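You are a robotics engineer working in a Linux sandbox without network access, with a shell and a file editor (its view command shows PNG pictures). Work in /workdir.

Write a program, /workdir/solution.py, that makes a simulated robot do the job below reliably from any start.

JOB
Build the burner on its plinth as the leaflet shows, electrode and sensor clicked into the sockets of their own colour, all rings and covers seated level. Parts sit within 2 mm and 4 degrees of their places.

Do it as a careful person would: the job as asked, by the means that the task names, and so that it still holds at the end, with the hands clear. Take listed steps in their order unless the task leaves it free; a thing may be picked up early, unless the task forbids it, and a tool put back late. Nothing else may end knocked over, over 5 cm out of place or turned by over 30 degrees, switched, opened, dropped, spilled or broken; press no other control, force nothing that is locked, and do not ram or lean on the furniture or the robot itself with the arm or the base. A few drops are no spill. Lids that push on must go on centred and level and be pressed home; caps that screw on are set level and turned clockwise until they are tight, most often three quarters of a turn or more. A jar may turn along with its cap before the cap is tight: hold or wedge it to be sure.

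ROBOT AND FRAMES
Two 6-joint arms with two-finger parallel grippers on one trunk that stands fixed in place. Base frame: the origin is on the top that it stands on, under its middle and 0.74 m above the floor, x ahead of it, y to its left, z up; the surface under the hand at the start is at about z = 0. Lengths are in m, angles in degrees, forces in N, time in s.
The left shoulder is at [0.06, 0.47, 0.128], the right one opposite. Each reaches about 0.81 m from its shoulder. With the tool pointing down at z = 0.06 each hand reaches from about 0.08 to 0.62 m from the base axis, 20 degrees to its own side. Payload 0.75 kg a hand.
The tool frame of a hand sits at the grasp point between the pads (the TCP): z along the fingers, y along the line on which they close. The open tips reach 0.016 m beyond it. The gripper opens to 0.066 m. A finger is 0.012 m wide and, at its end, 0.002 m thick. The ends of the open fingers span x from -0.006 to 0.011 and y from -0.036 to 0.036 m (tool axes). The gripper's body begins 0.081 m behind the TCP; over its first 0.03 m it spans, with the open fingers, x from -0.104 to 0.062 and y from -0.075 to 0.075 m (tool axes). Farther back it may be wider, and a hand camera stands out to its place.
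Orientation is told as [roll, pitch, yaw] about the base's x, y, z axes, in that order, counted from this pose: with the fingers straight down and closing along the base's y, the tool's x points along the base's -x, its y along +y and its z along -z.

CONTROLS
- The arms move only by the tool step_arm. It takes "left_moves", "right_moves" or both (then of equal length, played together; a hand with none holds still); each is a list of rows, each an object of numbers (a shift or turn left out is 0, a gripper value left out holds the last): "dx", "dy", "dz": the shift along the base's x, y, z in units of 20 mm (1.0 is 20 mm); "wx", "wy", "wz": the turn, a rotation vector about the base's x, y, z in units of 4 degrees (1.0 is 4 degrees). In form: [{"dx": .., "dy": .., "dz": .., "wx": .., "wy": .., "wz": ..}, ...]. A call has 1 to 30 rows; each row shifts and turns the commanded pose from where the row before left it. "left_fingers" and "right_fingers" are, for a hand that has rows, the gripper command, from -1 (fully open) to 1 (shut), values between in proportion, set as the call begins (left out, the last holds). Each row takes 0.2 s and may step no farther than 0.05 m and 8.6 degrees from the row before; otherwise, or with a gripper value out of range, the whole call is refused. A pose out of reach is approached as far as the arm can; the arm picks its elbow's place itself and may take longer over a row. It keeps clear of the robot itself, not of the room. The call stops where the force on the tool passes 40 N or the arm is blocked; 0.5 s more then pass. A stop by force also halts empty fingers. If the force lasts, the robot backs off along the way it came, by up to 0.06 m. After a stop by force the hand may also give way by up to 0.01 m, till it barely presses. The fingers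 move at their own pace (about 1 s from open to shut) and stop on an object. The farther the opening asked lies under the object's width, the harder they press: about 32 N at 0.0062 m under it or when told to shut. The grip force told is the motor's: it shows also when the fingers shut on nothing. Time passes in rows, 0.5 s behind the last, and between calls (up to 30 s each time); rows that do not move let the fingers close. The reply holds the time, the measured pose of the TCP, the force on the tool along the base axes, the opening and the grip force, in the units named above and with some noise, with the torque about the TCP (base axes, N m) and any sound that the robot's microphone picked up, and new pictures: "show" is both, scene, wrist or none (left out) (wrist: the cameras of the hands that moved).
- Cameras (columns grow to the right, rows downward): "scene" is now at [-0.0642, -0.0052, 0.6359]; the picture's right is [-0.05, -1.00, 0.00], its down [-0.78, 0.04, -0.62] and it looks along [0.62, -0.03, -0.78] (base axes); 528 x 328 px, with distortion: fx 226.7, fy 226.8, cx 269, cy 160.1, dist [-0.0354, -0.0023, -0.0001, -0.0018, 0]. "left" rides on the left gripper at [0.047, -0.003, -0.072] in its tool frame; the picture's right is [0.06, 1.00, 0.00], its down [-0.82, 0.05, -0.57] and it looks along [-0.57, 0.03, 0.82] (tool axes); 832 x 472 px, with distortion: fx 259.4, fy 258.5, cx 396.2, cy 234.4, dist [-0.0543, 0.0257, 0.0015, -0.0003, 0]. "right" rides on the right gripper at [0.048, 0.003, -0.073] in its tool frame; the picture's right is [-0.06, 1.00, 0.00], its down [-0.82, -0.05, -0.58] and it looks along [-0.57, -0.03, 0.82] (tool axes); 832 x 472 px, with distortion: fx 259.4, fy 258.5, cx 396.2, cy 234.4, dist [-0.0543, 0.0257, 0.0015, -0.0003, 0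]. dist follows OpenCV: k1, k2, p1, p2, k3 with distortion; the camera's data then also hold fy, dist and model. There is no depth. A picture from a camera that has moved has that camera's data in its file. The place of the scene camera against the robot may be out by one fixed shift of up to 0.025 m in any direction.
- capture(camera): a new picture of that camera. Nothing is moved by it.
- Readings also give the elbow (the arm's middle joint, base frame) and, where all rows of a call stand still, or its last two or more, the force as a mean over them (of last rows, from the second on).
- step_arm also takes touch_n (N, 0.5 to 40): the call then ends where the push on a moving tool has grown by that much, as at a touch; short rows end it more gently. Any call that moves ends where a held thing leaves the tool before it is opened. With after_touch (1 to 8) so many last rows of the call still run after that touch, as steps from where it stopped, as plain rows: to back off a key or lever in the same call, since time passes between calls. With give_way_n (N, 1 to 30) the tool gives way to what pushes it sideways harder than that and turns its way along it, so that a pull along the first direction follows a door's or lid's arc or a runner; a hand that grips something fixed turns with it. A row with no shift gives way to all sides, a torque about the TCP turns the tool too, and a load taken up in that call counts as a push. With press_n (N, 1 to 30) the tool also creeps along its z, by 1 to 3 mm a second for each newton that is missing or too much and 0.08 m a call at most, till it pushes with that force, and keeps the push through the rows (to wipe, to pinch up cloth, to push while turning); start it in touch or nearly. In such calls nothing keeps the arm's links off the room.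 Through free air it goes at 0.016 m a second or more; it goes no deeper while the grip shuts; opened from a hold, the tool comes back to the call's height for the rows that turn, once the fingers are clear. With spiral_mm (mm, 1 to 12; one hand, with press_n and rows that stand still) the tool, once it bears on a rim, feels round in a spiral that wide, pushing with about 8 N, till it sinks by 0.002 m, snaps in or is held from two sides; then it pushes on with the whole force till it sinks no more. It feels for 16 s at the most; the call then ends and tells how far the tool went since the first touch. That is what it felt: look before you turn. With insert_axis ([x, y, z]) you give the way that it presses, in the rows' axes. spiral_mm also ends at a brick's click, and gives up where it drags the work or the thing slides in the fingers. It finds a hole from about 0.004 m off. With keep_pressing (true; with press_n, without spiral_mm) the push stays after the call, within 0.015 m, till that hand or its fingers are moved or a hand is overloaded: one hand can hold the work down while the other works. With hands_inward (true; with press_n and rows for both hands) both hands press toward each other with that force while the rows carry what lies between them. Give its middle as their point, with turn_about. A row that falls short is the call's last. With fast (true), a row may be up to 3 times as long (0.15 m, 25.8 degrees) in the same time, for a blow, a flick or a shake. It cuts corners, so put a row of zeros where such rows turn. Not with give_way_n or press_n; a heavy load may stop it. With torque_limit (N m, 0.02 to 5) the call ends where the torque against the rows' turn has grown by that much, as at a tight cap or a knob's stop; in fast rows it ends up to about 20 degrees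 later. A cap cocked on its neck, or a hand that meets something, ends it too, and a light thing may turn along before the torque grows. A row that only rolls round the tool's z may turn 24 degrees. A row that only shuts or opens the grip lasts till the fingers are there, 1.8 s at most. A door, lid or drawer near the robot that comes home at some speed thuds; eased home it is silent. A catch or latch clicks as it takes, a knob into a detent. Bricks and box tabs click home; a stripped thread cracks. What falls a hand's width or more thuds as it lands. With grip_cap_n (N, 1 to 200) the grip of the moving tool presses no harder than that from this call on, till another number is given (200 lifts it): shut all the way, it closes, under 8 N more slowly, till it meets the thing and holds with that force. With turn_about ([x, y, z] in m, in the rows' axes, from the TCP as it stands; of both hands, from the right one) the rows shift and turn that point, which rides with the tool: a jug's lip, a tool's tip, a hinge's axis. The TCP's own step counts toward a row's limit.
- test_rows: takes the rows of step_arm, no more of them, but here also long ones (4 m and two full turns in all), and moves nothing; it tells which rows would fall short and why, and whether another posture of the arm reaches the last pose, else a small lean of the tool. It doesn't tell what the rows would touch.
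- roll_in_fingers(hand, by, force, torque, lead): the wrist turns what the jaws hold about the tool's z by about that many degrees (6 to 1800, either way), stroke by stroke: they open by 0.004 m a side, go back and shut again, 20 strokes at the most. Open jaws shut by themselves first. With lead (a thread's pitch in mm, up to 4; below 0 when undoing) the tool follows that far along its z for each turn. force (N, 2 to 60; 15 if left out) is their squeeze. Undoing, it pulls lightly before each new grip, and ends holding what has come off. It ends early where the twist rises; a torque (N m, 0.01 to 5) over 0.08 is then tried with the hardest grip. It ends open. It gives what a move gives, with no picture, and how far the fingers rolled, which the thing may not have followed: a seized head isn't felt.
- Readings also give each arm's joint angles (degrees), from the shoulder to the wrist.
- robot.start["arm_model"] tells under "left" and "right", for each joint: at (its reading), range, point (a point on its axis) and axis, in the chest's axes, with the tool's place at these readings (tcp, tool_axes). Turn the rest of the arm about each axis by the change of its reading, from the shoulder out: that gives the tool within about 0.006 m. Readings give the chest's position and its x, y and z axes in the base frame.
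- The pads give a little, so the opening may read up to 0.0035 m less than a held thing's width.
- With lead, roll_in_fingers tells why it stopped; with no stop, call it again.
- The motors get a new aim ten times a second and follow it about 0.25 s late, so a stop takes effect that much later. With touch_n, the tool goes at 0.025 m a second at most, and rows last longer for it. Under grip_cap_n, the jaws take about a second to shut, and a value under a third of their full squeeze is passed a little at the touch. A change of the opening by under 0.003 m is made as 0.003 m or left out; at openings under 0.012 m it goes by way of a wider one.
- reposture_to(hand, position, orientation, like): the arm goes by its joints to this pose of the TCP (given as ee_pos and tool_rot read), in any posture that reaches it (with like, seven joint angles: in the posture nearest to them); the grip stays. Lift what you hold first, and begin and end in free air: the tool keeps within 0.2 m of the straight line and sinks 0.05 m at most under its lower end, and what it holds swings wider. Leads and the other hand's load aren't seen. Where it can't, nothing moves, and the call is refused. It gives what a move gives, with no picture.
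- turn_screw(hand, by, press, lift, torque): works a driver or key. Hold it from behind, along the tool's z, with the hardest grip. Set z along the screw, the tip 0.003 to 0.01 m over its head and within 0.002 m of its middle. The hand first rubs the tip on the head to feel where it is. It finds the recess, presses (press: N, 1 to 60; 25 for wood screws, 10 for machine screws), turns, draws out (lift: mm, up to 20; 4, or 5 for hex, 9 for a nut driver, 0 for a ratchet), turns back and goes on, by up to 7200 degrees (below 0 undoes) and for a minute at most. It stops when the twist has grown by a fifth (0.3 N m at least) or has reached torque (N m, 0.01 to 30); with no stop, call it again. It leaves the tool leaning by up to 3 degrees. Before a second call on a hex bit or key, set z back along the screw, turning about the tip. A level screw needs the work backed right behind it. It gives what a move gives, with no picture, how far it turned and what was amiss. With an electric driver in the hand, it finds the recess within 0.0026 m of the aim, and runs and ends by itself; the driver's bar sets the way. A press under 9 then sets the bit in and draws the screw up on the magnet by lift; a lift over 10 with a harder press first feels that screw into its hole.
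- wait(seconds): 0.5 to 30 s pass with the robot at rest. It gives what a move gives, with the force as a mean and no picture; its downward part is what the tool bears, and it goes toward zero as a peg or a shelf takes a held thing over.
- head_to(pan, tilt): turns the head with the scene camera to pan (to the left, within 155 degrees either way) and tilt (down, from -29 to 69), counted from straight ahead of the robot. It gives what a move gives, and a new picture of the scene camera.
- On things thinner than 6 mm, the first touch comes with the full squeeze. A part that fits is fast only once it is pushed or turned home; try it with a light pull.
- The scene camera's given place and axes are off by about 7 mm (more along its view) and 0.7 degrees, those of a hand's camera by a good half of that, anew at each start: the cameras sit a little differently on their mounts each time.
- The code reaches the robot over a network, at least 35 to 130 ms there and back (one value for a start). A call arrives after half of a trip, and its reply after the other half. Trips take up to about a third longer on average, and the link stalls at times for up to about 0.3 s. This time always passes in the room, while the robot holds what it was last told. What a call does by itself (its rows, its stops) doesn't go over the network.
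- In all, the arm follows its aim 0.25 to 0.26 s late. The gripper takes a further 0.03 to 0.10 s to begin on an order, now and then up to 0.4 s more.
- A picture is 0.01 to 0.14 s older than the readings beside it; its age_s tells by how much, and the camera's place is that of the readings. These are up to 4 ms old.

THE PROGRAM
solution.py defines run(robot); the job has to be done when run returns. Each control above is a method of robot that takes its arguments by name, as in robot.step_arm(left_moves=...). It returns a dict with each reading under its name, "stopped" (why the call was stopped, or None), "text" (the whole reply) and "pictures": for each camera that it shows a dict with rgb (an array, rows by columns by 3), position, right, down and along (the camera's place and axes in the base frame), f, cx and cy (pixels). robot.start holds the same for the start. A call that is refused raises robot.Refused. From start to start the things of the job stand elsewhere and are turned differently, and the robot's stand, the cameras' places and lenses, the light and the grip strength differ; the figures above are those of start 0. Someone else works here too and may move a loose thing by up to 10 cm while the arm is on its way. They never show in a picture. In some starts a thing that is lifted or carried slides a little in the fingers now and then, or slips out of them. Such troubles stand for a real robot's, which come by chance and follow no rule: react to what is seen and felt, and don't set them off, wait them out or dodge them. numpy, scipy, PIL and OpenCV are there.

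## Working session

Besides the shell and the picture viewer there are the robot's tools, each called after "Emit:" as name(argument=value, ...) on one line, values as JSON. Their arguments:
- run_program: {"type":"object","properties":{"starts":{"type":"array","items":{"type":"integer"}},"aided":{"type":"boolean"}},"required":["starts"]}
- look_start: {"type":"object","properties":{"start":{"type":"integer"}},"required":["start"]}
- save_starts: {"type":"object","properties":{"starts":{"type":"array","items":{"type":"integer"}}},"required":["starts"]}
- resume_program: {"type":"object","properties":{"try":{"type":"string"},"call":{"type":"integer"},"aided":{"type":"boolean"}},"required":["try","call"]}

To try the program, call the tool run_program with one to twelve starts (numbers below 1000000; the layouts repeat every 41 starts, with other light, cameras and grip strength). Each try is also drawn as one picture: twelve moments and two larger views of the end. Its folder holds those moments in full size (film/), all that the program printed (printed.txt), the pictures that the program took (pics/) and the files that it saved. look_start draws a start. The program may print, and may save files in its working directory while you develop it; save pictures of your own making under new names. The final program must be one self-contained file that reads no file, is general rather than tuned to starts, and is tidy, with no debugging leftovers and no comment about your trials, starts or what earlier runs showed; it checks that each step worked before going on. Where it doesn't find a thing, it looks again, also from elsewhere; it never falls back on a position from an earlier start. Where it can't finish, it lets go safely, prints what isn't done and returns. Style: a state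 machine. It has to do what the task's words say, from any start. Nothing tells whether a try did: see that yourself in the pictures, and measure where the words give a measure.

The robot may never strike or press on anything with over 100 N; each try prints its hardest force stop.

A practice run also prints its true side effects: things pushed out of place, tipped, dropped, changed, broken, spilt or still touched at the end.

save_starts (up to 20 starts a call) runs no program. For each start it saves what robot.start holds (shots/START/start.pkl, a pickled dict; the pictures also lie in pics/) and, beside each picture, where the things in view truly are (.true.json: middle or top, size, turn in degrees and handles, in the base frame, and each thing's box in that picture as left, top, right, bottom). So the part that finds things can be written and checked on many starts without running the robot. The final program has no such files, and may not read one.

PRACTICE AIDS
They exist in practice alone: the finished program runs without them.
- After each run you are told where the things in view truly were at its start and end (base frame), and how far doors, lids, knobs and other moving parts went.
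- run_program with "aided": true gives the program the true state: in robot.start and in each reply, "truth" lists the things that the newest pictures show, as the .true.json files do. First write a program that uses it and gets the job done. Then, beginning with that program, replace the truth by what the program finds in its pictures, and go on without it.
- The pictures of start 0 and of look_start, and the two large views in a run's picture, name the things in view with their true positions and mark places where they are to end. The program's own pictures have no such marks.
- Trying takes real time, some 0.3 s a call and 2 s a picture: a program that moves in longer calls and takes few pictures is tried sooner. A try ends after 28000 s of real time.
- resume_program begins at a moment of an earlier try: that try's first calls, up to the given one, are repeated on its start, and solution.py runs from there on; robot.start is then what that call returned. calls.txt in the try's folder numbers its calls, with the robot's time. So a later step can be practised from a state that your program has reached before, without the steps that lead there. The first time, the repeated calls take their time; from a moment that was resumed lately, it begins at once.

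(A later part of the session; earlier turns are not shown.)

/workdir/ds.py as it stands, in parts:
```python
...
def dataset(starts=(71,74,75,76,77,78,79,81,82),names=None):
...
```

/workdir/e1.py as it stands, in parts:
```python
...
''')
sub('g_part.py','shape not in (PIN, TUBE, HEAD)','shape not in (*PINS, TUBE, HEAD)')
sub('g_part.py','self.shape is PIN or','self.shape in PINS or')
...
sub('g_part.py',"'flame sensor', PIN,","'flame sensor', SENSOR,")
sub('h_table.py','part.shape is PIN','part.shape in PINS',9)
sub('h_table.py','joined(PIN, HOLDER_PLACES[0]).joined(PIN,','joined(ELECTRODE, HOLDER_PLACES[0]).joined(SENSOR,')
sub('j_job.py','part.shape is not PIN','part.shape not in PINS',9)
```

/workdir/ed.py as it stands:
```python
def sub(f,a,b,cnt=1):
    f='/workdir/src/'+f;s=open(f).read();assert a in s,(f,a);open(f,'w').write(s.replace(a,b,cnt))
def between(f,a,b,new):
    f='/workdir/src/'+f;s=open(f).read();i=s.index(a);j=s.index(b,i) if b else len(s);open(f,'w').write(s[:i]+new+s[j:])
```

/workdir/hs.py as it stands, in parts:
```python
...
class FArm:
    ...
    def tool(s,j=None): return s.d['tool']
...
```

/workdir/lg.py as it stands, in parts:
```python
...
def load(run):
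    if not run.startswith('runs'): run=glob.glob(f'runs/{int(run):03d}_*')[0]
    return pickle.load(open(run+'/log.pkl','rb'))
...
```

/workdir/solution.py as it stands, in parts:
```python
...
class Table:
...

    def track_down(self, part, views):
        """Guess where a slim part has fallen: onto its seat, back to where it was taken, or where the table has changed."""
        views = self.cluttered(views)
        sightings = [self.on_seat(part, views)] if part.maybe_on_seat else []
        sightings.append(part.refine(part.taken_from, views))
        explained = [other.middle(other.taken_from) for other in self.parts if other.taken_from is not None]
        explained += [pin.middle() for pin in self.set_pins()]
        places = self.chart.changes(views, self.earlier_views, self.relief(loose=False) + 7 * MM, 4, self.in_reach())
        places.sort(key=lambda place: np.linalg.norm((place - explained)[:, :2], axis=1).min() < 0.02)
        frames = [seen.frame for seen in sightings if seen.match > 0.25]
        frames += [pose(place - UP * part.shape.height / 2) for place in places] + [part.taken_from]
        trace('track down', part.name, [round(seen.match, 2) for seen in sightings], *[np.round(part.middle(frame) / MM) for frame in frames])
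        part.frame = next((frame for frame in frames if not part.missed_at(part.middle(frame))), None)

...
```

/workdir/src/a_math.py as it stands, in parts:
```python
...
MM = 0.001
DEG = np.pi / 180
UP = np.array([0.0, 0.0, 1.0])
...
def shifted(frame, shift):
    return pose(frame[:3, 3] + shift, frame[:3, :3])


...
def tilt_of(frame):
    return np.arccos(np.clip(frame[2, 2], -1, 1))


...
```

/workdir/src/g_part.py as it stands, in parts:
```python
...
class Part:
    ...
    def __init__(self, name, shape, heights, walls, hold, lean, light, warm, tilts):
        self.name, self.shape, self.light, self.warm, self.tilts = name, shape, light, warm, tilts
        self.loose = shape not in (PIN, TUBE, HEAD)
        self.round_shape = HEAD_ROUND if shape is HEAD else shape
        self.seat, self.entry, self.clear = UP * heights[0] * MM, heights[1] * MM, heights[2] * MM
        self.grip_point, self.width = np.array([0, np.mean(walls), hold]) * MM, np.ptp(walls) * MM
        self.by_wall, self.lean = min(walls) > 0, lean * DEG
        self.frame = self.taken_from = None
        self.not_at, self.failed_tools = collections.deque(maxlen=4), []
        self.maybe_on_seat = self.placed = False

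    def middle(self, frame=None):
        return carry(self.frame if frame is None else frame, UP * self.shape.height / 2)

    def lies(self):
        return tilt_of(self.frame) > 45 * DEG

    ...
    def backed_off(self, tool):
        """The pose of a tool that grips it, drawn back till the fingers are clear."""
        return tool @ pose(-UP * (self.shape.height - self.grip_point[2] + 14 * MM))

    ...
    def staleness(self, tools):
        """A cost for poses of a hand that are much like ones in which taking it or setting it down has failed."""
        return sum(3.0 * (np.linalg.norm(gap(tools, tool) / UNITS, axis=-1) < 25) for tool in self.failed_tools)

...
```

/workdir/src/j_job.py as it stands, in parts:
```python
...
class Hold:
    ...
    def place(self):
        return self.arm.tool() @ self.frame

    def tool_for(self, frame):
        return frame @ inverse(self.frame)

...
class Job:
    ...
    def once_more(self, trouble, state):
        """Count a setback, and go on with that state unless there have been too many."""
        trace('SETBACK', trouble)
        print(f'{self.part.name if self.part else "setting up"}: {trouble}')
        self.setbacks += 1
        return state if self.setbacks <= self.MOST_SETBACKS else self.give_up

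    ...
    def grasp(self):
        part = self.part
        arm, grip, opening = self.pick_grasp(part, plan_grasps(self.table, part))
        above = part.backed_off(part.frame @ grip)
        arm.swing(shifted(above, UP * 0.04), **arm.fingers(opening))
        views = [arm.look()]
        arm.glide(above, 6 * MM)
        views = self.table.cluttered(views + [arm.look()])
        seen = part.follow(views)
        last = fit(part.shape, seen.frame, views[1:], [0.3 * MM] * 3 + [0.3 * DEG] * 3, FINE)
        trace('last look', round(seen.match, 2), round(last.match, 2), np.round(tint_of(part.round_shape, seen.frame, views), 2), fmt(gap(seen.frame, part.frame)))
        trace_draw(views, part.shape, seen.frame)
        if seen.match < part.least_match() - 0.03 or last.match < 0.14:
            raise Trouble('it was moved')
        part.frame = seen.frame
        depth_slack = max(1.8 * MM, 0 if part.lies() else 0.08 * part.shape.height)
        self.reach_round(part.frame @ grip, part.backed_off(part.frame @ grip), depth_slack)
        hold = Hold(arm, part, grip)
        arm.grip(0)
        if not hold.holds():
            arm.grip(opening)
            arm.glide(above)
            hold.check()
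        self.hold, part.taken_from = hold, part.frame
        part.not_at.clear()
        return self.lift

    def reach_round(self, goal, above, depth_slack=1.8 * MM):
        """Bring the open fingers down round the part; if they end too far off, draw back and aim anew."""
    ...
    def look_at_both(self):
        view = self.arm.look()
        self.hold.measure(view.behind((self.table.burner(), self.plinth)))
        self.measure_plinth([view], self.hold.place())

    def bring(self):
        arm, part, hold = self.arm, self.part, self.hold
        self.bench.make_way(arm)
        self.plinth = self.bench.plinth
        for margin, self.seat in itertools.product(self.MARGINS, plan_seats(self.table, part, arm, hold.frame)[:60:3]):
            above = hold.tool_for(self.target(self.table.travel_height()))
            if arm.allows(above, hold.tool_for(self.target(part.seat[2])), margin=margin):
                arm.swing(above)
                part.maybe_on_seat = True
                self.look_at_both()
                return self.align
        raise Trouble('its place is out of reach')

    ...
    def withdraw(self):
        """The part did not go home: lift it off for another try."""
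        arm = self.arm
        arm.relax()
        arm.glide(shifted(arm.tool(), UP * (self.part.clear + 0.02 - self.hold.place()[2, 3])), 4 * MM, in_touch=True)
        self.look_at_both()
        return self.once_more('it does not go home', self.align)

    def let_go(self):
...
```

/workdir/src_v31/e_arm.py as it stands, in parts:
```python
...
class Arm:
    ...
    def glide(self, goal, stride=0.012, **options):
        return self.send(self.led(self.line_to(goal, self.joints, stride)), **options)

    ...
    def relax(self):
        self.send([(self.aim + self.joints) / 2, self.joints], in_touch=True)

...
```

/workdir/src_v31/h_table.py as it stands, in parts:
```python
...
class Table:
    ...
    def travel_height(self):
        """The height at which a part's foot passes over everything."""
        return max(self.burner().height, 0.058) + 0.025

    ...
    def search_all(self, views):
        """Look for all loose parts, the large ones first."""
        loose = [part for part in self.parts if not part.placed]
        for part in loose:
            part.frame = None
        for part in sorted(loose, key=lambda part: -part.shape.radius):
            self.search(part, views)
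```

```bash
cd /workdir; cat src/d_view.py; cat harness.py; cat nt.sh
```

```text
# ---------------------------------------------------------------- pictures

class View:
    """A picture, its lens and the camera's frame (x right, y down, z ahead)."""

    def __init__(self, picture):
        self.image = cv2.GaussianBlur(np.asarray(picture['rgb'], np.float32), (0, 0), 0.5)
        self.focus = np.array([picture['f'], picture.get('fy', picture['f'])])
        self.middle = np.array([picture['cx'], picture['cy']])
        self.distortion = picture.get('dist', [0.0] * 5)
        self.frame = pose(picture['position'], squared_up([picture[name] for name in ('right', 'down', 'along')]))
        self.grain = float(np.median(np.linalg.norm(np.diff(self.image[::4], axis=1), axis=2)))
        self.hiders = []
        self.mask([])

    def mask(self, polygons):
        """Leave these polygons and the picture's border out of all searching."""
        self.open = np.pad(np.ones(np.array(self.image.shape[:2]) - 8, np.uint8), 4)
        for polygon in polygons:
            cv2.fillPoly(self.open, [np.int32(polygon)], 0)
            cv2.polylines(self.open, [np.int32(polygon)], True, 0, 9)
        self.brightness = float(np.median(self.image[::4, ::4][self.open[::4, ::4] > 0].mean(1)))
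        self._slants = None

    def behind(self, *hiders):
        """This picture with things (shape, frame) that hide what lies behind them."""
        view = copy.copy(self)
        view.hiders = list(hiders)
        return view

    def seen_from(self, frame):
        """This picture with its camera told in that frame."""
        view = copy.copy(self)
        view.frame = inverse(frame) @ self.frame
        view.hiders = [(shape, inverse(frame) @ place) for shape, place in self.hiders]
        return view

    def pixels(self, points):
        """Pixels of points in the base frame; points outside the lens's cone come out far off the picture."""
        local = (points - self.frame[:3, 3]) @ self.frame[:3, :3]
        depth = np.maximum(local[..., 2], 1e-3)
        x, y = local[..., 0] / depth, local[..., 1] / depth
        k1, k2, p1, p2, k3 = self.distortion
        r2 = x * x + y * y
        scale = 1 + r2 * (k1 + r2 * (k2 + r2 * k3))
        plane = np.stack([x * scale + 2 * p1 * x * y + p2 * (r2 + 2 * x * x),
                          y * scale + 2 * p2 * x * y + p1 * (r2 + 2 * y * y)], -1)
        return np.where((r2 < 4)[..., None], plane * self.focus + self.middle, -1e3)

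    def edge_pixels(self, points, tangents):
        """Pixels of edge points, the edges' normals in the picture, and how long a metre of edge looks."""
        pixels = self.pixels(points)
        along = (self.pixels(points + 1e-4 * tangents) - pixels) / 1e-4
        return pixels, unit(along)[..., ::-1] * (1, -1), np.linalg.norm(along, axis=-1)

    def shows(self, pixels):
        columns = np.clip(np.round(pixels[..., 0]), 0, self.open.shape[1] - 1).astype(int)
        rows = np.clip(np.round(pixels[..., 1]), 0, self.open.shape[0] - 1).astype(int)
        return self.open[rows, columns] > 0

    def unhidden(self, points, hiders):
        """Which points in the base frame this picture shows, with these things in the way."""
        shown = self.shows(self.pixels(points))
        for hider, place in hiders:
            shown &= ~hider.hides(carry(inverse(place), points), carry(inverse(place), self.frame[:3, 3]))
        return shown

    def outline(self, shape, frame):
        """The shape's edge points and tangents that this picture shows, in the shape's frame."""
        points, tangents = shape.outline(carry(inverse(frame), self.frame[:3, 3]))
        shown = self.unhidden(carry(frame, points), self.hiders)
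        return points[shown], tangents[shown]

    def colours(self, shape, frame):
        """The picture's colours at points of the shape's skin that it shows."""
        points = carry(frame, shape.skin[np.linspace(0, len(shape.skin) - 1, 400).astype(int)])
        pixels = self.pixels(points[self.unhidden(points, self.hiders + [(shape, frame)])])
        return sample(self.image, pixels[None])[0] if len(pixels) else np.zeros((0, 3))

    def slants(self):
        """For each pixel the doubled angle of its edge as a vector, of length 0 (no edge) to 1 (a clear one)."""
        if self._slants is None:
            self._slants = edge_slants(self.image, self.grain) * self.open[..., None]
        return self._slants

    def nearest_edges(self, pixels, normals, reach):
        """How far along each normal the nearest edge lies (px), and how clear it is (0 to 1)."""
        steps = np.arange(-reach - 1, reach + 1.01, 0.25)
        tangents = normals[:, ::-1] * (-1, 1)
        across = pixels[:, None] + normals[:, None] * steps[:, None]
        profile = sum(sample(self.image, across + k * tangents[:, None], cv2.INTER_CUBIC)
                      for k in (-1.5, -0.5, 0.5, 1.5)) / 4
        slope = np.linalg.norm(profile[:, 4:] - profile[:, :-4], axis=2)
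        before, here, after = slope[:, :-2], slope[:, 1:-1], slope[:, 2:]
        steps = steps[3:-3]
        peaks = np.where((here > after) & (here >= before), np.maximum(here - 1.2 * self.grain - 0.5, 0), 0)
        best = np.arange(len(pixels)), np.argmax(np.sqrt(peaks) * np.exp(-0.5 * (steps / reach) ** 2), axis=1)
        bend = before[best] - 2 * here[best] + after[best] - 1e-9
        offsets = steps[best[1]] + 0.25 * np.clip(0.5 * (before[best] - after[best]) / bend, -1, 1)
        return offsets, peaks[best] / (peaks[best] + 4)


def sample(image, pixels, method=cv2.INTER_LINEAR):
    return cv2.remap(image, pixels.astype(np.float32), None, method, borderMode=cv2.BORDER_CONSTANT)


def edge_slants(image, grain):
    smooth = cv2.GaussianBlur(image, (0, 0), 0.8)
    gx, gy = cv2.Sobel(smooth, cv2.CV_32F, 1, 0) / 8, cv2.Sobel(smooth, cv2.CV_32F, 0, 1) / 8
    xx, yy, xy = (gx * gx).sum(2), (gy * gy).sum(2), (gx * gy).sum(2)
    return np.dstack([xx - yy, 2 * xy]) / (xx + yy + (2 + grain) ** 2)[..., None]


# ---------------------------------------------------------------- fitting shapes to pictures

# How far (px) the rounds of a fit look for edges.
WIDE, CLOSE, FINE = (8, 7, 6, 5, 4, 3, 2, 1.5), (4, 3, 2, 2, 1.5, 1.5), (2, 1.5, 1.5)


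class Sighting:
    """Where a shape was found, how well that is known, and how much of its outline was met by edges."""

    def __init__(self, frame, certainty, match, count):
        self.frame, self.certainty, self.match, self.count = frame, certainty, match, count


def edge_equations(shape, frame, view, reach):
    """For each outline point: its motion across its edge per step of the frame, the way to go, and a weight."""
    points, tangents = view.outline(shape, frame)
    if not len(points):
        return np.zeros((0, 6)), np.zeros(0), np.zeros(0)
    points = carry(frame, points)
    pixels, normals, _ = view.edge_pixels(points, tangents @ frame[:3, :3].T)
    offsets, weights = view.nearest_edges(pixels, normals, reach)
    by_shift = np.stack([((view.pixels(points + 1e-5 * axis) - pixels) * normals).sum(1) / 1e-5
                         for axis in np.eye(3)], 1)
    return np.hstack([by_shift, np.cross(points - frame[:3, 3], by_shift)]), offsets, weights


def fit(shape, guess, views, spread, reaches=CLOSE):
    """Draw the shape's outline onto the pictures' edges; spread is the guess's doubt along and about x, y, z."""
    frame, prior = guess, np.diag(np.asarray(spread, float) ** -2.0)
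    for reach in reaches:
        rows, offsets, weights = (np.concatenate(column) for column in
                                  zip(*[edge_equations(shape, frame, view, reach) for view in views]))
        step = np.zeros(6)
        for width in (1.0, 0.6, 0.4, 0.3, 0.25):
            trust = weights / (1 + ((offsets - rows @ step) / (width * reach)) ** 2)
            certainty = (rows * trust[:, None]).T @ rows
            step = np.linalg.solve(certainty + prior, rows.T @ (trust * offsets) + prior @ gap(guess, frame))
        frame = nudged(frame, step)
    met = weights * np.exp(-((offsets - rows @ step) / 0.7) ** 2)
    ways = unit(rows[:, :3])
    met_by_way = eigh((ways * met[:, None]).T @ ways, ways.T @ ways + 1e-3 * np.eye(3), eigvals_only=True)
    return Sighting(frame, certainty, np.prod(np.abs(met_by_way)) ** (1 / 3), len(met))


def slants_under(shape, frames, views, most_points):
    """For many frames that are much alike, at points of the outline: how clear an edge is there, and how far along it."""
    clear, along = [np.zeros((len(frames), 0))], [np.zeros((len(frames), 0))]
    for view in views:
        points, tangents = view.outline(shape, frames[len(frames) // 2])
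        if len(points):
            some = np.linspace(0, len(points) - 1, min(most_points, len(points))).astype(int)
            axes = frames[:, :3, :3].transpose(0, 2, 1)
            pixels, normals, _ = view.edge_pixels(points[some] @ axes + frames[:, None, :3, 3], tangents[some] @ axes)
            slants = sample(view.slants(), pixels)
            nx, ny = normals[..., 0], normals[..., 1]
            clear.append(np.linalg.norm(slants, axis=2))
            along.append(slants[..., 0] * (nx * nx - ny * ny) + slants[..., 1] * 2 * nx * ny)
    return np.hstack(clear), np.hstack(along)


def edge_scores(shape, frames, views, most_points=120):
    """For each of the frames, how well the shape's outline runs along edges there."""
    along = slants_under(shape, frames, views, most_points)[1]
    return along.sum(1) / (along.shape[1] + 10)


def purity(shape, frame, views):
    """The share of the edges under the outline that run along it; on a mere pattern it is near 0."""
    clear, along = slants_under(shape, frame[None], views, 1000)
    return along.sum() / (clear.sum() + 1e-6)


def best_fit(shape, frames, views, spread, keep=3, reaches=CLOSE):
    """The best of the fits that start from the likeliest frames."""
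    likeliest = frames[np.argsort(-edge_scores(shape, frames, views))[:keep]]
    return max((fit(shape, frame, views, spread, reaches) for frame in likeliest), key=lambda sighting: sighting.match)


def grid(width, step, third=0.0, third_step=1.0):
    """Vectors on a grid that reaches out by width in x and y, and by third in z."""
    lines = [np.arange(-round(w / s), round(w / s) + 1) * s for w, s in ((width, step), (width, step), (third, third_step))]
    return np.array(list(itertools.product(*lines)))


def around(frame, shifts=((0, 0, 0),), turns=((0, 0, 0),), height=0.0):
    """The frame, turned in each way about its point at that height, and shifted in each way."""
    axes = Rotation.from_rotvec(np.array(turns, float)).as_matrix() @ frame[:3, :3]
    frames = np.tile(np.eye(4), (len(axes), len(shifts), 1, 1))
    frames[..., :3, :3] = axes[:, None]
    frames[..., :3, 3] = (carry(frame, UP * height) - axes[:, :, 2] * height)[:, None] + shifts
    return frames.reshape(-1, 4, 4)


# ---------------------------------------------------------------- the table seen from above

class Chart:
    """A grid over the part of the table that the arms work on; rows run along x, columns along y."""

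    def __init__(self, step):
        self.step, self.corner = step, np.array([0.04, -0.72])
        self.places = self.corner + step * np.moveaxis(np.mgrid[:int(0.62 / step), :int(1.38 / step)], 0, -1)

    def cells(self, points):
        cells = np.round((points[..., :2] - self.corner) / self.step).astype(int)
        return tuple(np.moveaxis(np.clip(cells, 0, np.array(self.places.shape[:2]) - 1), -1, 0))

    def laid(self, view, height):
        """The picture as laid onto the level plane at that height, and where it shows that plane."""
        pixels = view.pixels(np.dstack([self.places, np.full(self.places.shape[:2], height)]))
        return sample(view.image, pixels), view.shows(pixels)

    def spots(self, shape, frames, views, keep, region=True):
        """The likeliest poses of a shape that stands like one of the frames, but anywhere in the region."""
        layers = functools.cache(lambda level: self.edges(views, level * 4 * MM))
        scores = np.array([self.votes(shape, frame, layers) for frame in frames])
        return [shifted(frames[scores[:, row, column].argmax()], (*self.places[row, column], 0))
                for row, column in self.peaks(scores.max(0), keep, region)]

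    def blobs(self, shape, floor, views, keep, region):
        """The places where something of the size of the lying shape stands out most by its colour from all round it."""
        colours, cover, height = 0, 1e-3, floor + shape.radius
        for view in views:
            image, shown = self.laid(view, height)
            colours, cover = colours + shown[..., None] * np.log(image / view.brightness + 0.1), cover + shown[..., None]
        colours = cv2.GaussianBlur(np.float32(colours / cover), (0, 0), 0.4 * shape.radius / self.step)
        colours -= 0.8 * colours.mean(2, keepdims=True)
        reach, ways = (shape.height / 2 + 0.012) / self.step, np.arange(0, 360, 30) * DEG
        contrasts = [np.linalg.norm(colours - np.roll(colours, (int(reach * np.cos(way)), int(reach * np.sin(way))), (0, 1)), axis=2)
                     for way in ways]
        return [np.append(self.places[row, column], height)
                for row, column in self.peaks(np.min(contrasts, 0), keep, region & (cover[..., 0] > 1))]

    def changes(self, views, earlier, heights, keep, region):
        """Where and how much, at these heights, the pictures differ most from earlier ones from the same stations."""
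        total, cover = 0 * heights, 0.5
        for view, old in itertools.product(views, earlier):
            if np.abs(view.frame - old.frame)[:3, 3].max() < 0.015:
                (now, shown), (then, shown_then) = self.laid(view, heights), self.laid(old, heights)
                shown = cv2.erode(np.uint8(shown & shown_then), np.ones((5, 5)))
                now, then = np.log(now / view.brightness + 0.1), np.log(then / old.brightness + 0.1)
                now -= np.median((now - then)[shown > 0], 0)
                beyond = np.maximum(now - cv2.dilate(then, None), cv2.erode(then, None) - now).clip(0)
                total, cover = total + shown * np.linalg.norm(beyond, axis=2).clip(0, 0.25), cover + shown
        scores = cv2.GaussianBlur(total / cover, (0, 0), 4)
        return [(np.append(self.places[row, column], heights[row, column]), scores[row, column])
                for row, column in self.peaks(scores, keep, region)]

    @staticmethod
    def peaks(scores, keep, region):
        """The cells of the highest local peaks in the region."""
        cells = np.argwhere(region & (scores == cv2.dilate(scores, np.ones((15, 15)))))
        return cells[np.argsort(-scores[tuple(cells.T)])[:keep]]

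    def votes(self, shape, frame, layers):
        """For each cell, how well the outline of the shape, shifted there, runs along edges."""
        points, tangents = shape.outline(carry(inverse(frame), UP * 0.4))
        points, tangents = carry(frame, points), tangents @ frame[:3, :3].T
        levels = np.round(points[:, 2] / (4 * MM)).astype(int)
        size = int(np.abs(points[:, :2]).max() / self.step) + 1
        cells = np.round(points[:, :2] / self.step).astype(int) + size
        doubled = 2 * np.arctan2(tangents[:, 1], tangents[:, 0])
        weights = np.c_[np.cos(doubled), -np.sin(doubled), np.ones(len(doubled))]
        votes = np.zeros((3,) + self.places.shape[:2], np.float32)
        for level in set(levels):
            kernel = np.zeros((2 * size + 1, 2 * size + 1, 3), np.float32)
            np.add.at(kernel, tuple(cells[levels == level].T), weights[levels == level])
            for k in range(3):
                votes[k] += cv2.filter2D(layers(level)[k], -1, kernel[..., k], borderType=cv2.BORDER_CONSTANT)
        return (votes[0] + votes[1]) / (votes[2] + 0.4 * len(points))

    def edges(self, views, height):
        """The sums over the pictures of both parts of their edges' slants at that height, and of their cover."""
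        total = np.zeros((3,) + self.places.shape[:2], np.float32)
        for view in views:
            image, shown = self.laid(view, height)
            shown = cv2.erode(np.uint8(shown), np.ones((3, 3)))
            total += np.moveaxis(np.dstack([edge_slants(image, view.grain), shown]), -1, 0) * shown
        return total


# ================================================================ development harness
import os, pickle, time, traceback, glob
np.set_printoptions(precision=3, suppress=True, linewidth=200)
LOG = []
NOTES = None
def fmt(g): return str(np.round(g[:3] / MM, 1)) + str(np.round(g[3:] / DEG, 2))
def trace(*a):
    clock = next((o['clock'] for _, _, o in LOG[::-1] if 'clock' in o), 0)
    print(len(LOG) - 1, clock, *a, file=NOTES, flush=True)
def trace_view(v): v.call = len(LOG) - 1
def trace_tint(s, t): s.tint = np.round(t, 2)
def trace_keep(b): pickle.dump(([(a.errors, a.mount) for a in b.arms], b.plinth), open('cal.pkl', 'wb'))
def trace_search(*a): pass
def trace_(*a): pass
DRAWN = []
def trace_draw(views, shape, frame, at=None):
    for v in views:
        if not hasattr(v, 'call'): continue
        pts = v.pixels(carry(frame, v.outline(shape, frame)[0]))
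        centre = carry(frame, UP * shape.height / 2 if at is None else at)
        size = 0.03 if at is not None else max(shape.radius * 1.25, shape.height * 0.7)
        DRAWN.append((v.call, v.arm.side, np.float32(pts), v.pixels(centre), size * 259 / np.linalg.norm(centre - v.frame[:3, 3])))
class Recorder:
    def __init__(s, robot, past=()):
        s.robot = robot; s.past = list(past)
        s.start = s.past.pop(0)[2] if s.past else robot.start
        s.Refused = robot.Refused if robot else RuntimeError
        LOG.append(('start', {}, s.start))
    def __getattr__(s, name):
        def call(**k):
            if s.past:
                n, k0, o = s.past.pop(0)
                assert n == name, ('replay differs', len(LOG), n, name)
            elif s.robot is None: raise KeyboardInterrupt
            else: o = getattr(s.robot, name)(**k); o['wall'] = time.time()
            LOG.append((name, k, dict(o, pictures={c: {x: y for x, y in p.items() if x != 'rgb'} for c, p in (o.get('pictures') or {}).items()})))
            return o
        return call
real_run = run
def run(robot):
    global NOTES
    NOTES = open('notes.txt', 'w')
    try: real_run(Recorder(robot))
    except Exception: trace(traceback.format_exc()); print(traceback.format_exc()[-600:])
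    finally: pickle.dump(LOG, open('log.pkl', 'wb')); pickle.dump(DRAWN, open('drawn.pkl', 'wb'))
#!/bin/bash
# nt.sh run start first last [regex]
awk -v a=$3 -v b=$4 '$1+0>=a && $1+0<=b && $0 !~ /^ /' runs/$(printf %03d $1)_start$2/notes.txt | grep -E "${5:-.}" | grep -vE "${6:-^$}" | sed -E 's/ +/ /g; s/\[ /[/g; s/ \]/]/g' | cut -c1-${W:-210}
```

```bash
cd /workdir; grep -h SETBACK runs/0{27,28,29,30,31}_*/notes.txt | sed -E 's/^[0-9]+ [0-9.]+ //' | sort | uniq -c; cat ds.py; ls runs | sed 's/_.*//' | uniq -c | tail -8; du -sh runs; df -h /workdir | tail -1
```

```text
      9 SETBACK it does not go home
      1 SETBACK it does not sit well
     19 SETBACK it is not between the fingers
      3 SETBACK it is not on its seat
    125 SETBACK it is not where it was seen
      4 SETBACK it was moved
     12 SETBACK the arm was stopped on its way
      5 SETBACK the fingers do not get round it
      1 SETBACK the left arm could not be trued on the plinth
# dropped parts dataset (run 32)
from dv import *
def drops(st,run=32):
    N=open(f'/workdir/runs/{run:03d}_start{st}/notes.txt').read().split('\n');S=[];out=[];a=None;cur=None
    for l in N:
        if not l[:1].isdigit(): continue
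        c=int(l.split()[0])
        if '== survey' in l: a=c
        if 'find plinth' in l: S.append((a or 0,c))
        if 'TRUTH' in l and '{' in l: cur=dict(T=eval(l[l.index('{'):]),new=S[-1],old=S[-2],name=' '.join(l.split()[3:5]))
        if 'CLOSE' in l: cur['c0']=c
        if 'DONE' in l: cur['close']=(cur['c0']+1,c);out.append(cur)
    return out
def dataset(starts=(71,74,75,76,77,78,79,81,82),names=None):
    for st in starts:
        D=drops(st);b,V,L=bench(32,st)
        O=[v for v in V if v.call<=D[0]['old'][1]][-8:];b.views=[v for v in V if v.call<O[0].call]
        t=Table(b);t.assign_sockets();t.find_plinth(O);t.find_fixtures(O)
        for d in D:
            if names and not any(n in d['name'] for n in names): continue
            sel=lambda r:[v for v in V if r[0]<=v.call<=r[1]]
            d.update(st=st,table=t,first=O,O=sel(d['old'])[-8:],N=sel(d['new']),C=sel(d['close']),p=np.array(d['T']['centre']),part=[p for p in t.parts if p.name==d['name']][0])
            yield d
      6 026
     12 027
      1 028
      1 029
     12 030
     12 031
     10 032
     10 033
8.6G	runs
/dev/vda        252G   11G   71G  13% /
```

```bash
cd /workdir; cat > /tmp/e.py <<'EOF'
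from ed import *
between('h_table.py','    def novelty(self','    def track_down','''    def novelty(self, part, place):
        """How likely a change at that place is to be the fallen part, rather than what is known to have moved."""
        for other, old in zip(self.parts, self.earlier_frames):
            ends = [other.middle(frame)[:2] for frame in (old, other.frame) if frame is not None]
            stayed = len(ends) == 2 and np.linalg.norm(ends[1] - ends[0]) < 0.01
            if not stayed and any(np.linalg.norm(end - place[:2]) < other.shape.radius + 0.015 for end in ends):
                return 0.6 if other is part else 0.3
        return 1

''')
sub('j_job.py','''        depth_slack = max(1.8 * MM, 0 if part.lies() else 0.08 * part.shape.height)
        self.reach_round(part.frame @ grip, part.backed_off(part.frame @ grip), depth_slack)
''','''        goal, depth_slack = part.frame @ grip, max(1.8 * MM, 0 if part.lies() else 0.08 * part.shape.height)
        part.tried_tools.append(goal)
        self.reach_round(goal, part.backed_off(goal), depth_slack)
''')
sub('j_job.py','''        arm.relax()
        arm.glide(shifted(arm.tool(), UP * (self.part.clear + 0.02 - self.hold.place()[2, 3])), 4 * MM, in_touch=True)
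        self.look_at_both()
        return self.once_more('it does not go home', self.align)
''','''        arm, part, hold = self.arm, self.part, self.hold
        part.tried_tools.append(hold.tool_for(self.plinth @ self.seat))
        arm.relax()
        arm.glide(shifted(arm.tool(), UP * (part.clear + 0.02 - hold.place()[2, 3])), 4 * MM, in_touch=True)
        arm.glide(shifted(arm.tool(), UP * (self.table.travel_height() - hold.place()[2, 3])))
        self.look_at_both()
        return self.once_more('it does not go home', self.bring)
''')
sub('j_job.py','''for another try."""
        arm = self.arm
''','''for another try from another side."""
''')
sub('g_part.py','failed_tools','tried_tools',9)
sub('g_part.py','''        """A cost for poses of a hand that are much like ones in which taking it or setting it down has failed."""
        return sum(3.0''','''        """A cost for poses of a hand that are much like ones in which it was taken or set down in vain."""
        return sum(3.0''')
EOF
PYTHONPATH=. python3 /tmp/e.py; grep -n tried_tools src/*; python3 build.py dev; cat dv.py | head -30; cat t78.py
```

```text
src/g_part.py:23:        self.not_at, self.tried_tools = collections.deque(maxlen=4), []
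src/g_part.py:58:        return sum(3.0 * (np.linalg.norm(gap(tools, tool) / UNITS, axis=-1) < 25) for tool in self.tried_tools)
src/j_job.py:187:        part.tried_tools.append(goal)
src/j_job.py:318:        part.tried_tools.append(hold.tool_for(self.plinth @ self.seat))
1964 lines
# development helpers on top of the solution's sources
import glob,pickle,json,sys,time,os
def trace(*a): pass
def trace_tint(s,t): s.tint=np.round(t,2)
FOUND=[]
def trace_search(p,s): FOUND.append((p,s))
def trace_draw(*a): pass
def trace_(*a): pass
def trace_view(v): pass
def trace_keep(*a): pass
def trace_spots(f):
    global SPOTS;SPOTS=f
for f in sorted(glob.glob('/workdir/src/*.py')): exec(compile(open(f).read(),f,'exec'))
from lg import load,pics,tile,crop
np.set_printoptions(precision=2,suppress=True,linewidth=170)
def toolT(s,h): return pose(s[h+'_ee_pos'],Rotation.from_euler('xyz',s[h+'_tool_rot'],degrees=True).as_matrix()@FINGERS_DOWN)
def draw(view,items,centre,w,h,sc,gam=.7,rot=True):
    u,v=view.pixels(np.array(centre,float)) if len(centre)==3 else centre
    im=np.ascontiguousarray((255*(crop(view.image,u,v,w,h,sc,False).clip(0,255)/255)**gam).astype(np.uint8))
    for shape,frame in items:
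        for a in view.pixels(carry(frame,view.outline(shape,frame)[0])):
            cv2.circle(im,(int((a[0]-u+w/2)*sc*16),int((a[1]-v+h/2)*sc*16)),13,(0,255,255),-1,cv2.LINE_AA,4)
    return im[::-1,::-1] if rot else im
def fmt(g): return str(np.round(g[:3]/MM,1))+str(np.round(g[3:]/DEG,2))
def truth0(i):
    T={}
    for f in glob.glob(f'/workdir/shots/{i}/pics/*.true.json'):
        for t in json.load(open(f))['things']: T[t['name']]=t
    return T
class Fake:
# surveys after drops in run 33: change peaks with scores
from dv import *
def cases(st,run=33):
    N=[l for l in open(f'/workdir/runs/{run:03d}_start{st}/notes.txt') if l[:1].isdigit()]
    b,V,L=bench(run,st,0,{103:480,104:320,106:250}.get(st,10**6));S=[];a=None;out=[];drop=None;earlier=None
    for l in N:
        c=int(l.split()[0])
        if '== survey' in l: a=c
        if 'find plinth' in l: cur=[v for v in V if a<=v.call<=c]
        if 'DROP' in l: drop=' '.join(l.split()[3:5]);first=True
        if 'track down' in l:
            if first: out.append((drop,earlier,cur,c))
            first=False;td=True
        elif 'find plinth' in l: td=False
        if '== choose' in l and not td: earlier=cur
    return b,V,out
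def peaks(t,N,O,heights,region,keep=6):
    got=[];real=Chart.peaks
    def spy(scores,keep,region):
        got.append(scores);return real(scores,keep,region)
    t.chart.peaks=spy;P=t.chart.changes(N,O,heights,keep,region);del t.chart.peaks
    return P,got[0]
if __name__=='__main__':
  ims=[]
  for st in eval(sys.argv[1]):
    b,V,C=cases(st);b.views=[v for v in V if v.call<C[0][1][0].call][-12:];t=Table(b);t.assign_sockets();t.find_plinth(C[0][1]);t.find_fixtures(C[0][1])
    for name,O,N,c in C:
        P,S=peaks(t,N,O,t.relief(loose=False)+7*MM,t.in_reach())
        print(st,name[:5],c,len(O),len(N),' '.join('(%d,%d)%.2f'%(*(p[:2]/MM),S[t.chart.cells(p)]) for p in P),flush=True)
        if (st,name[:5]) in ((103,'mixin'),(106,'flame'),(104,'flame'),(99,'spark')): ims.append(cv2.cvtColor(np.uint8(S.clip(0,.2)[::-1,::-1]*1275),cv2.COLOR_GRAY2RGB))
  if ims: cv2.imwrite(sys.argv[2],np.vstack(ims))
```

```bash
cd /workdir; cat > t79.py <<'EOF'
# track_down guesses on run 32 data
from ds import *
TRUE=pickle.load(open('drops_true.pkl','rb'))
last=None
for d in dataset(eval(sys.argv[1])):
    t,part=d['table'],d['part'];T=TRUE.get((d['st'],d['name']))
    if t is not last: t.search_all(d['first']);last=t;F={p.name:p.frame for p in t.parts}
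    for p in t.parts: p.frame=F[p.name]
    t.earlier_views=d['O'];t.earlier_frames=[p.frame for p in t.parts];part.taken_from=part.frame;out=[]
    for k in range(3):
        part.frame=None
        t.track_down(part,d['N'])
        if part.frame is None: out.append('none');break
        place=part.middle();out.append(f'{np.linalg.norm((place-d["p"])[:2])/MM:.0f}');part.not_at.append(place)
        if float(out[-1])<15: break
    part.not_at.clear();part.taken_from=None
    print(d['st'],d['name'][:5],f'tilt {tilt_of(T)/DEG:.0f}',out,flush=True)
EOF
(time python3 t79.py "(71,74,75,76)") > /tmp/a.txt 2>&1 & (python3 t79.py "(77,78,79,81,82)") > /tmp/b.txt 2>&1; wait; cat /tmp/a.txt /tmp/b.txt
```

```text
71 spark tilt 0 ['11']
71 flame tilt 1 ['6']
71 mixin tilt 44 ['9']
74 spark tilt 0 ['6']
74 flame tilt 89 ['5']
74 mixin tilt 180 ['6']
75 spark tilt 1 ['9']
75 flame tilt 0 ['3']
75 mixin tilt 91 ['1']
76 spark tilt 0 ['2']
76 flame tilt 1 ['1']
76 mixin tilt 90 ['345', '669', '650']

real	2m46.429s
user	2m38.958s
sys	0m5.126s
77 spark tilt 116 ['3']
77 flame tilt 0 ['11']
77 mixin tilt 90 ['7']
78 spark tilt 51 ['4']
78 flame tilt 91 ['6']
78 mixin tilt 91 ['6']
79 spark tilt 91 ['2']
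79 flame tilt 61 ['4']
79 mixin tilt 60 ['3']
81 spark tilt 1 ['6']
81 flame tilt 91 ['7']
81 mixin tilt 90 ['5']
82 spark tilt 91 ['5']
82 flame tilt 112 ['7']
82 mixin tilt 91 ['2']
```

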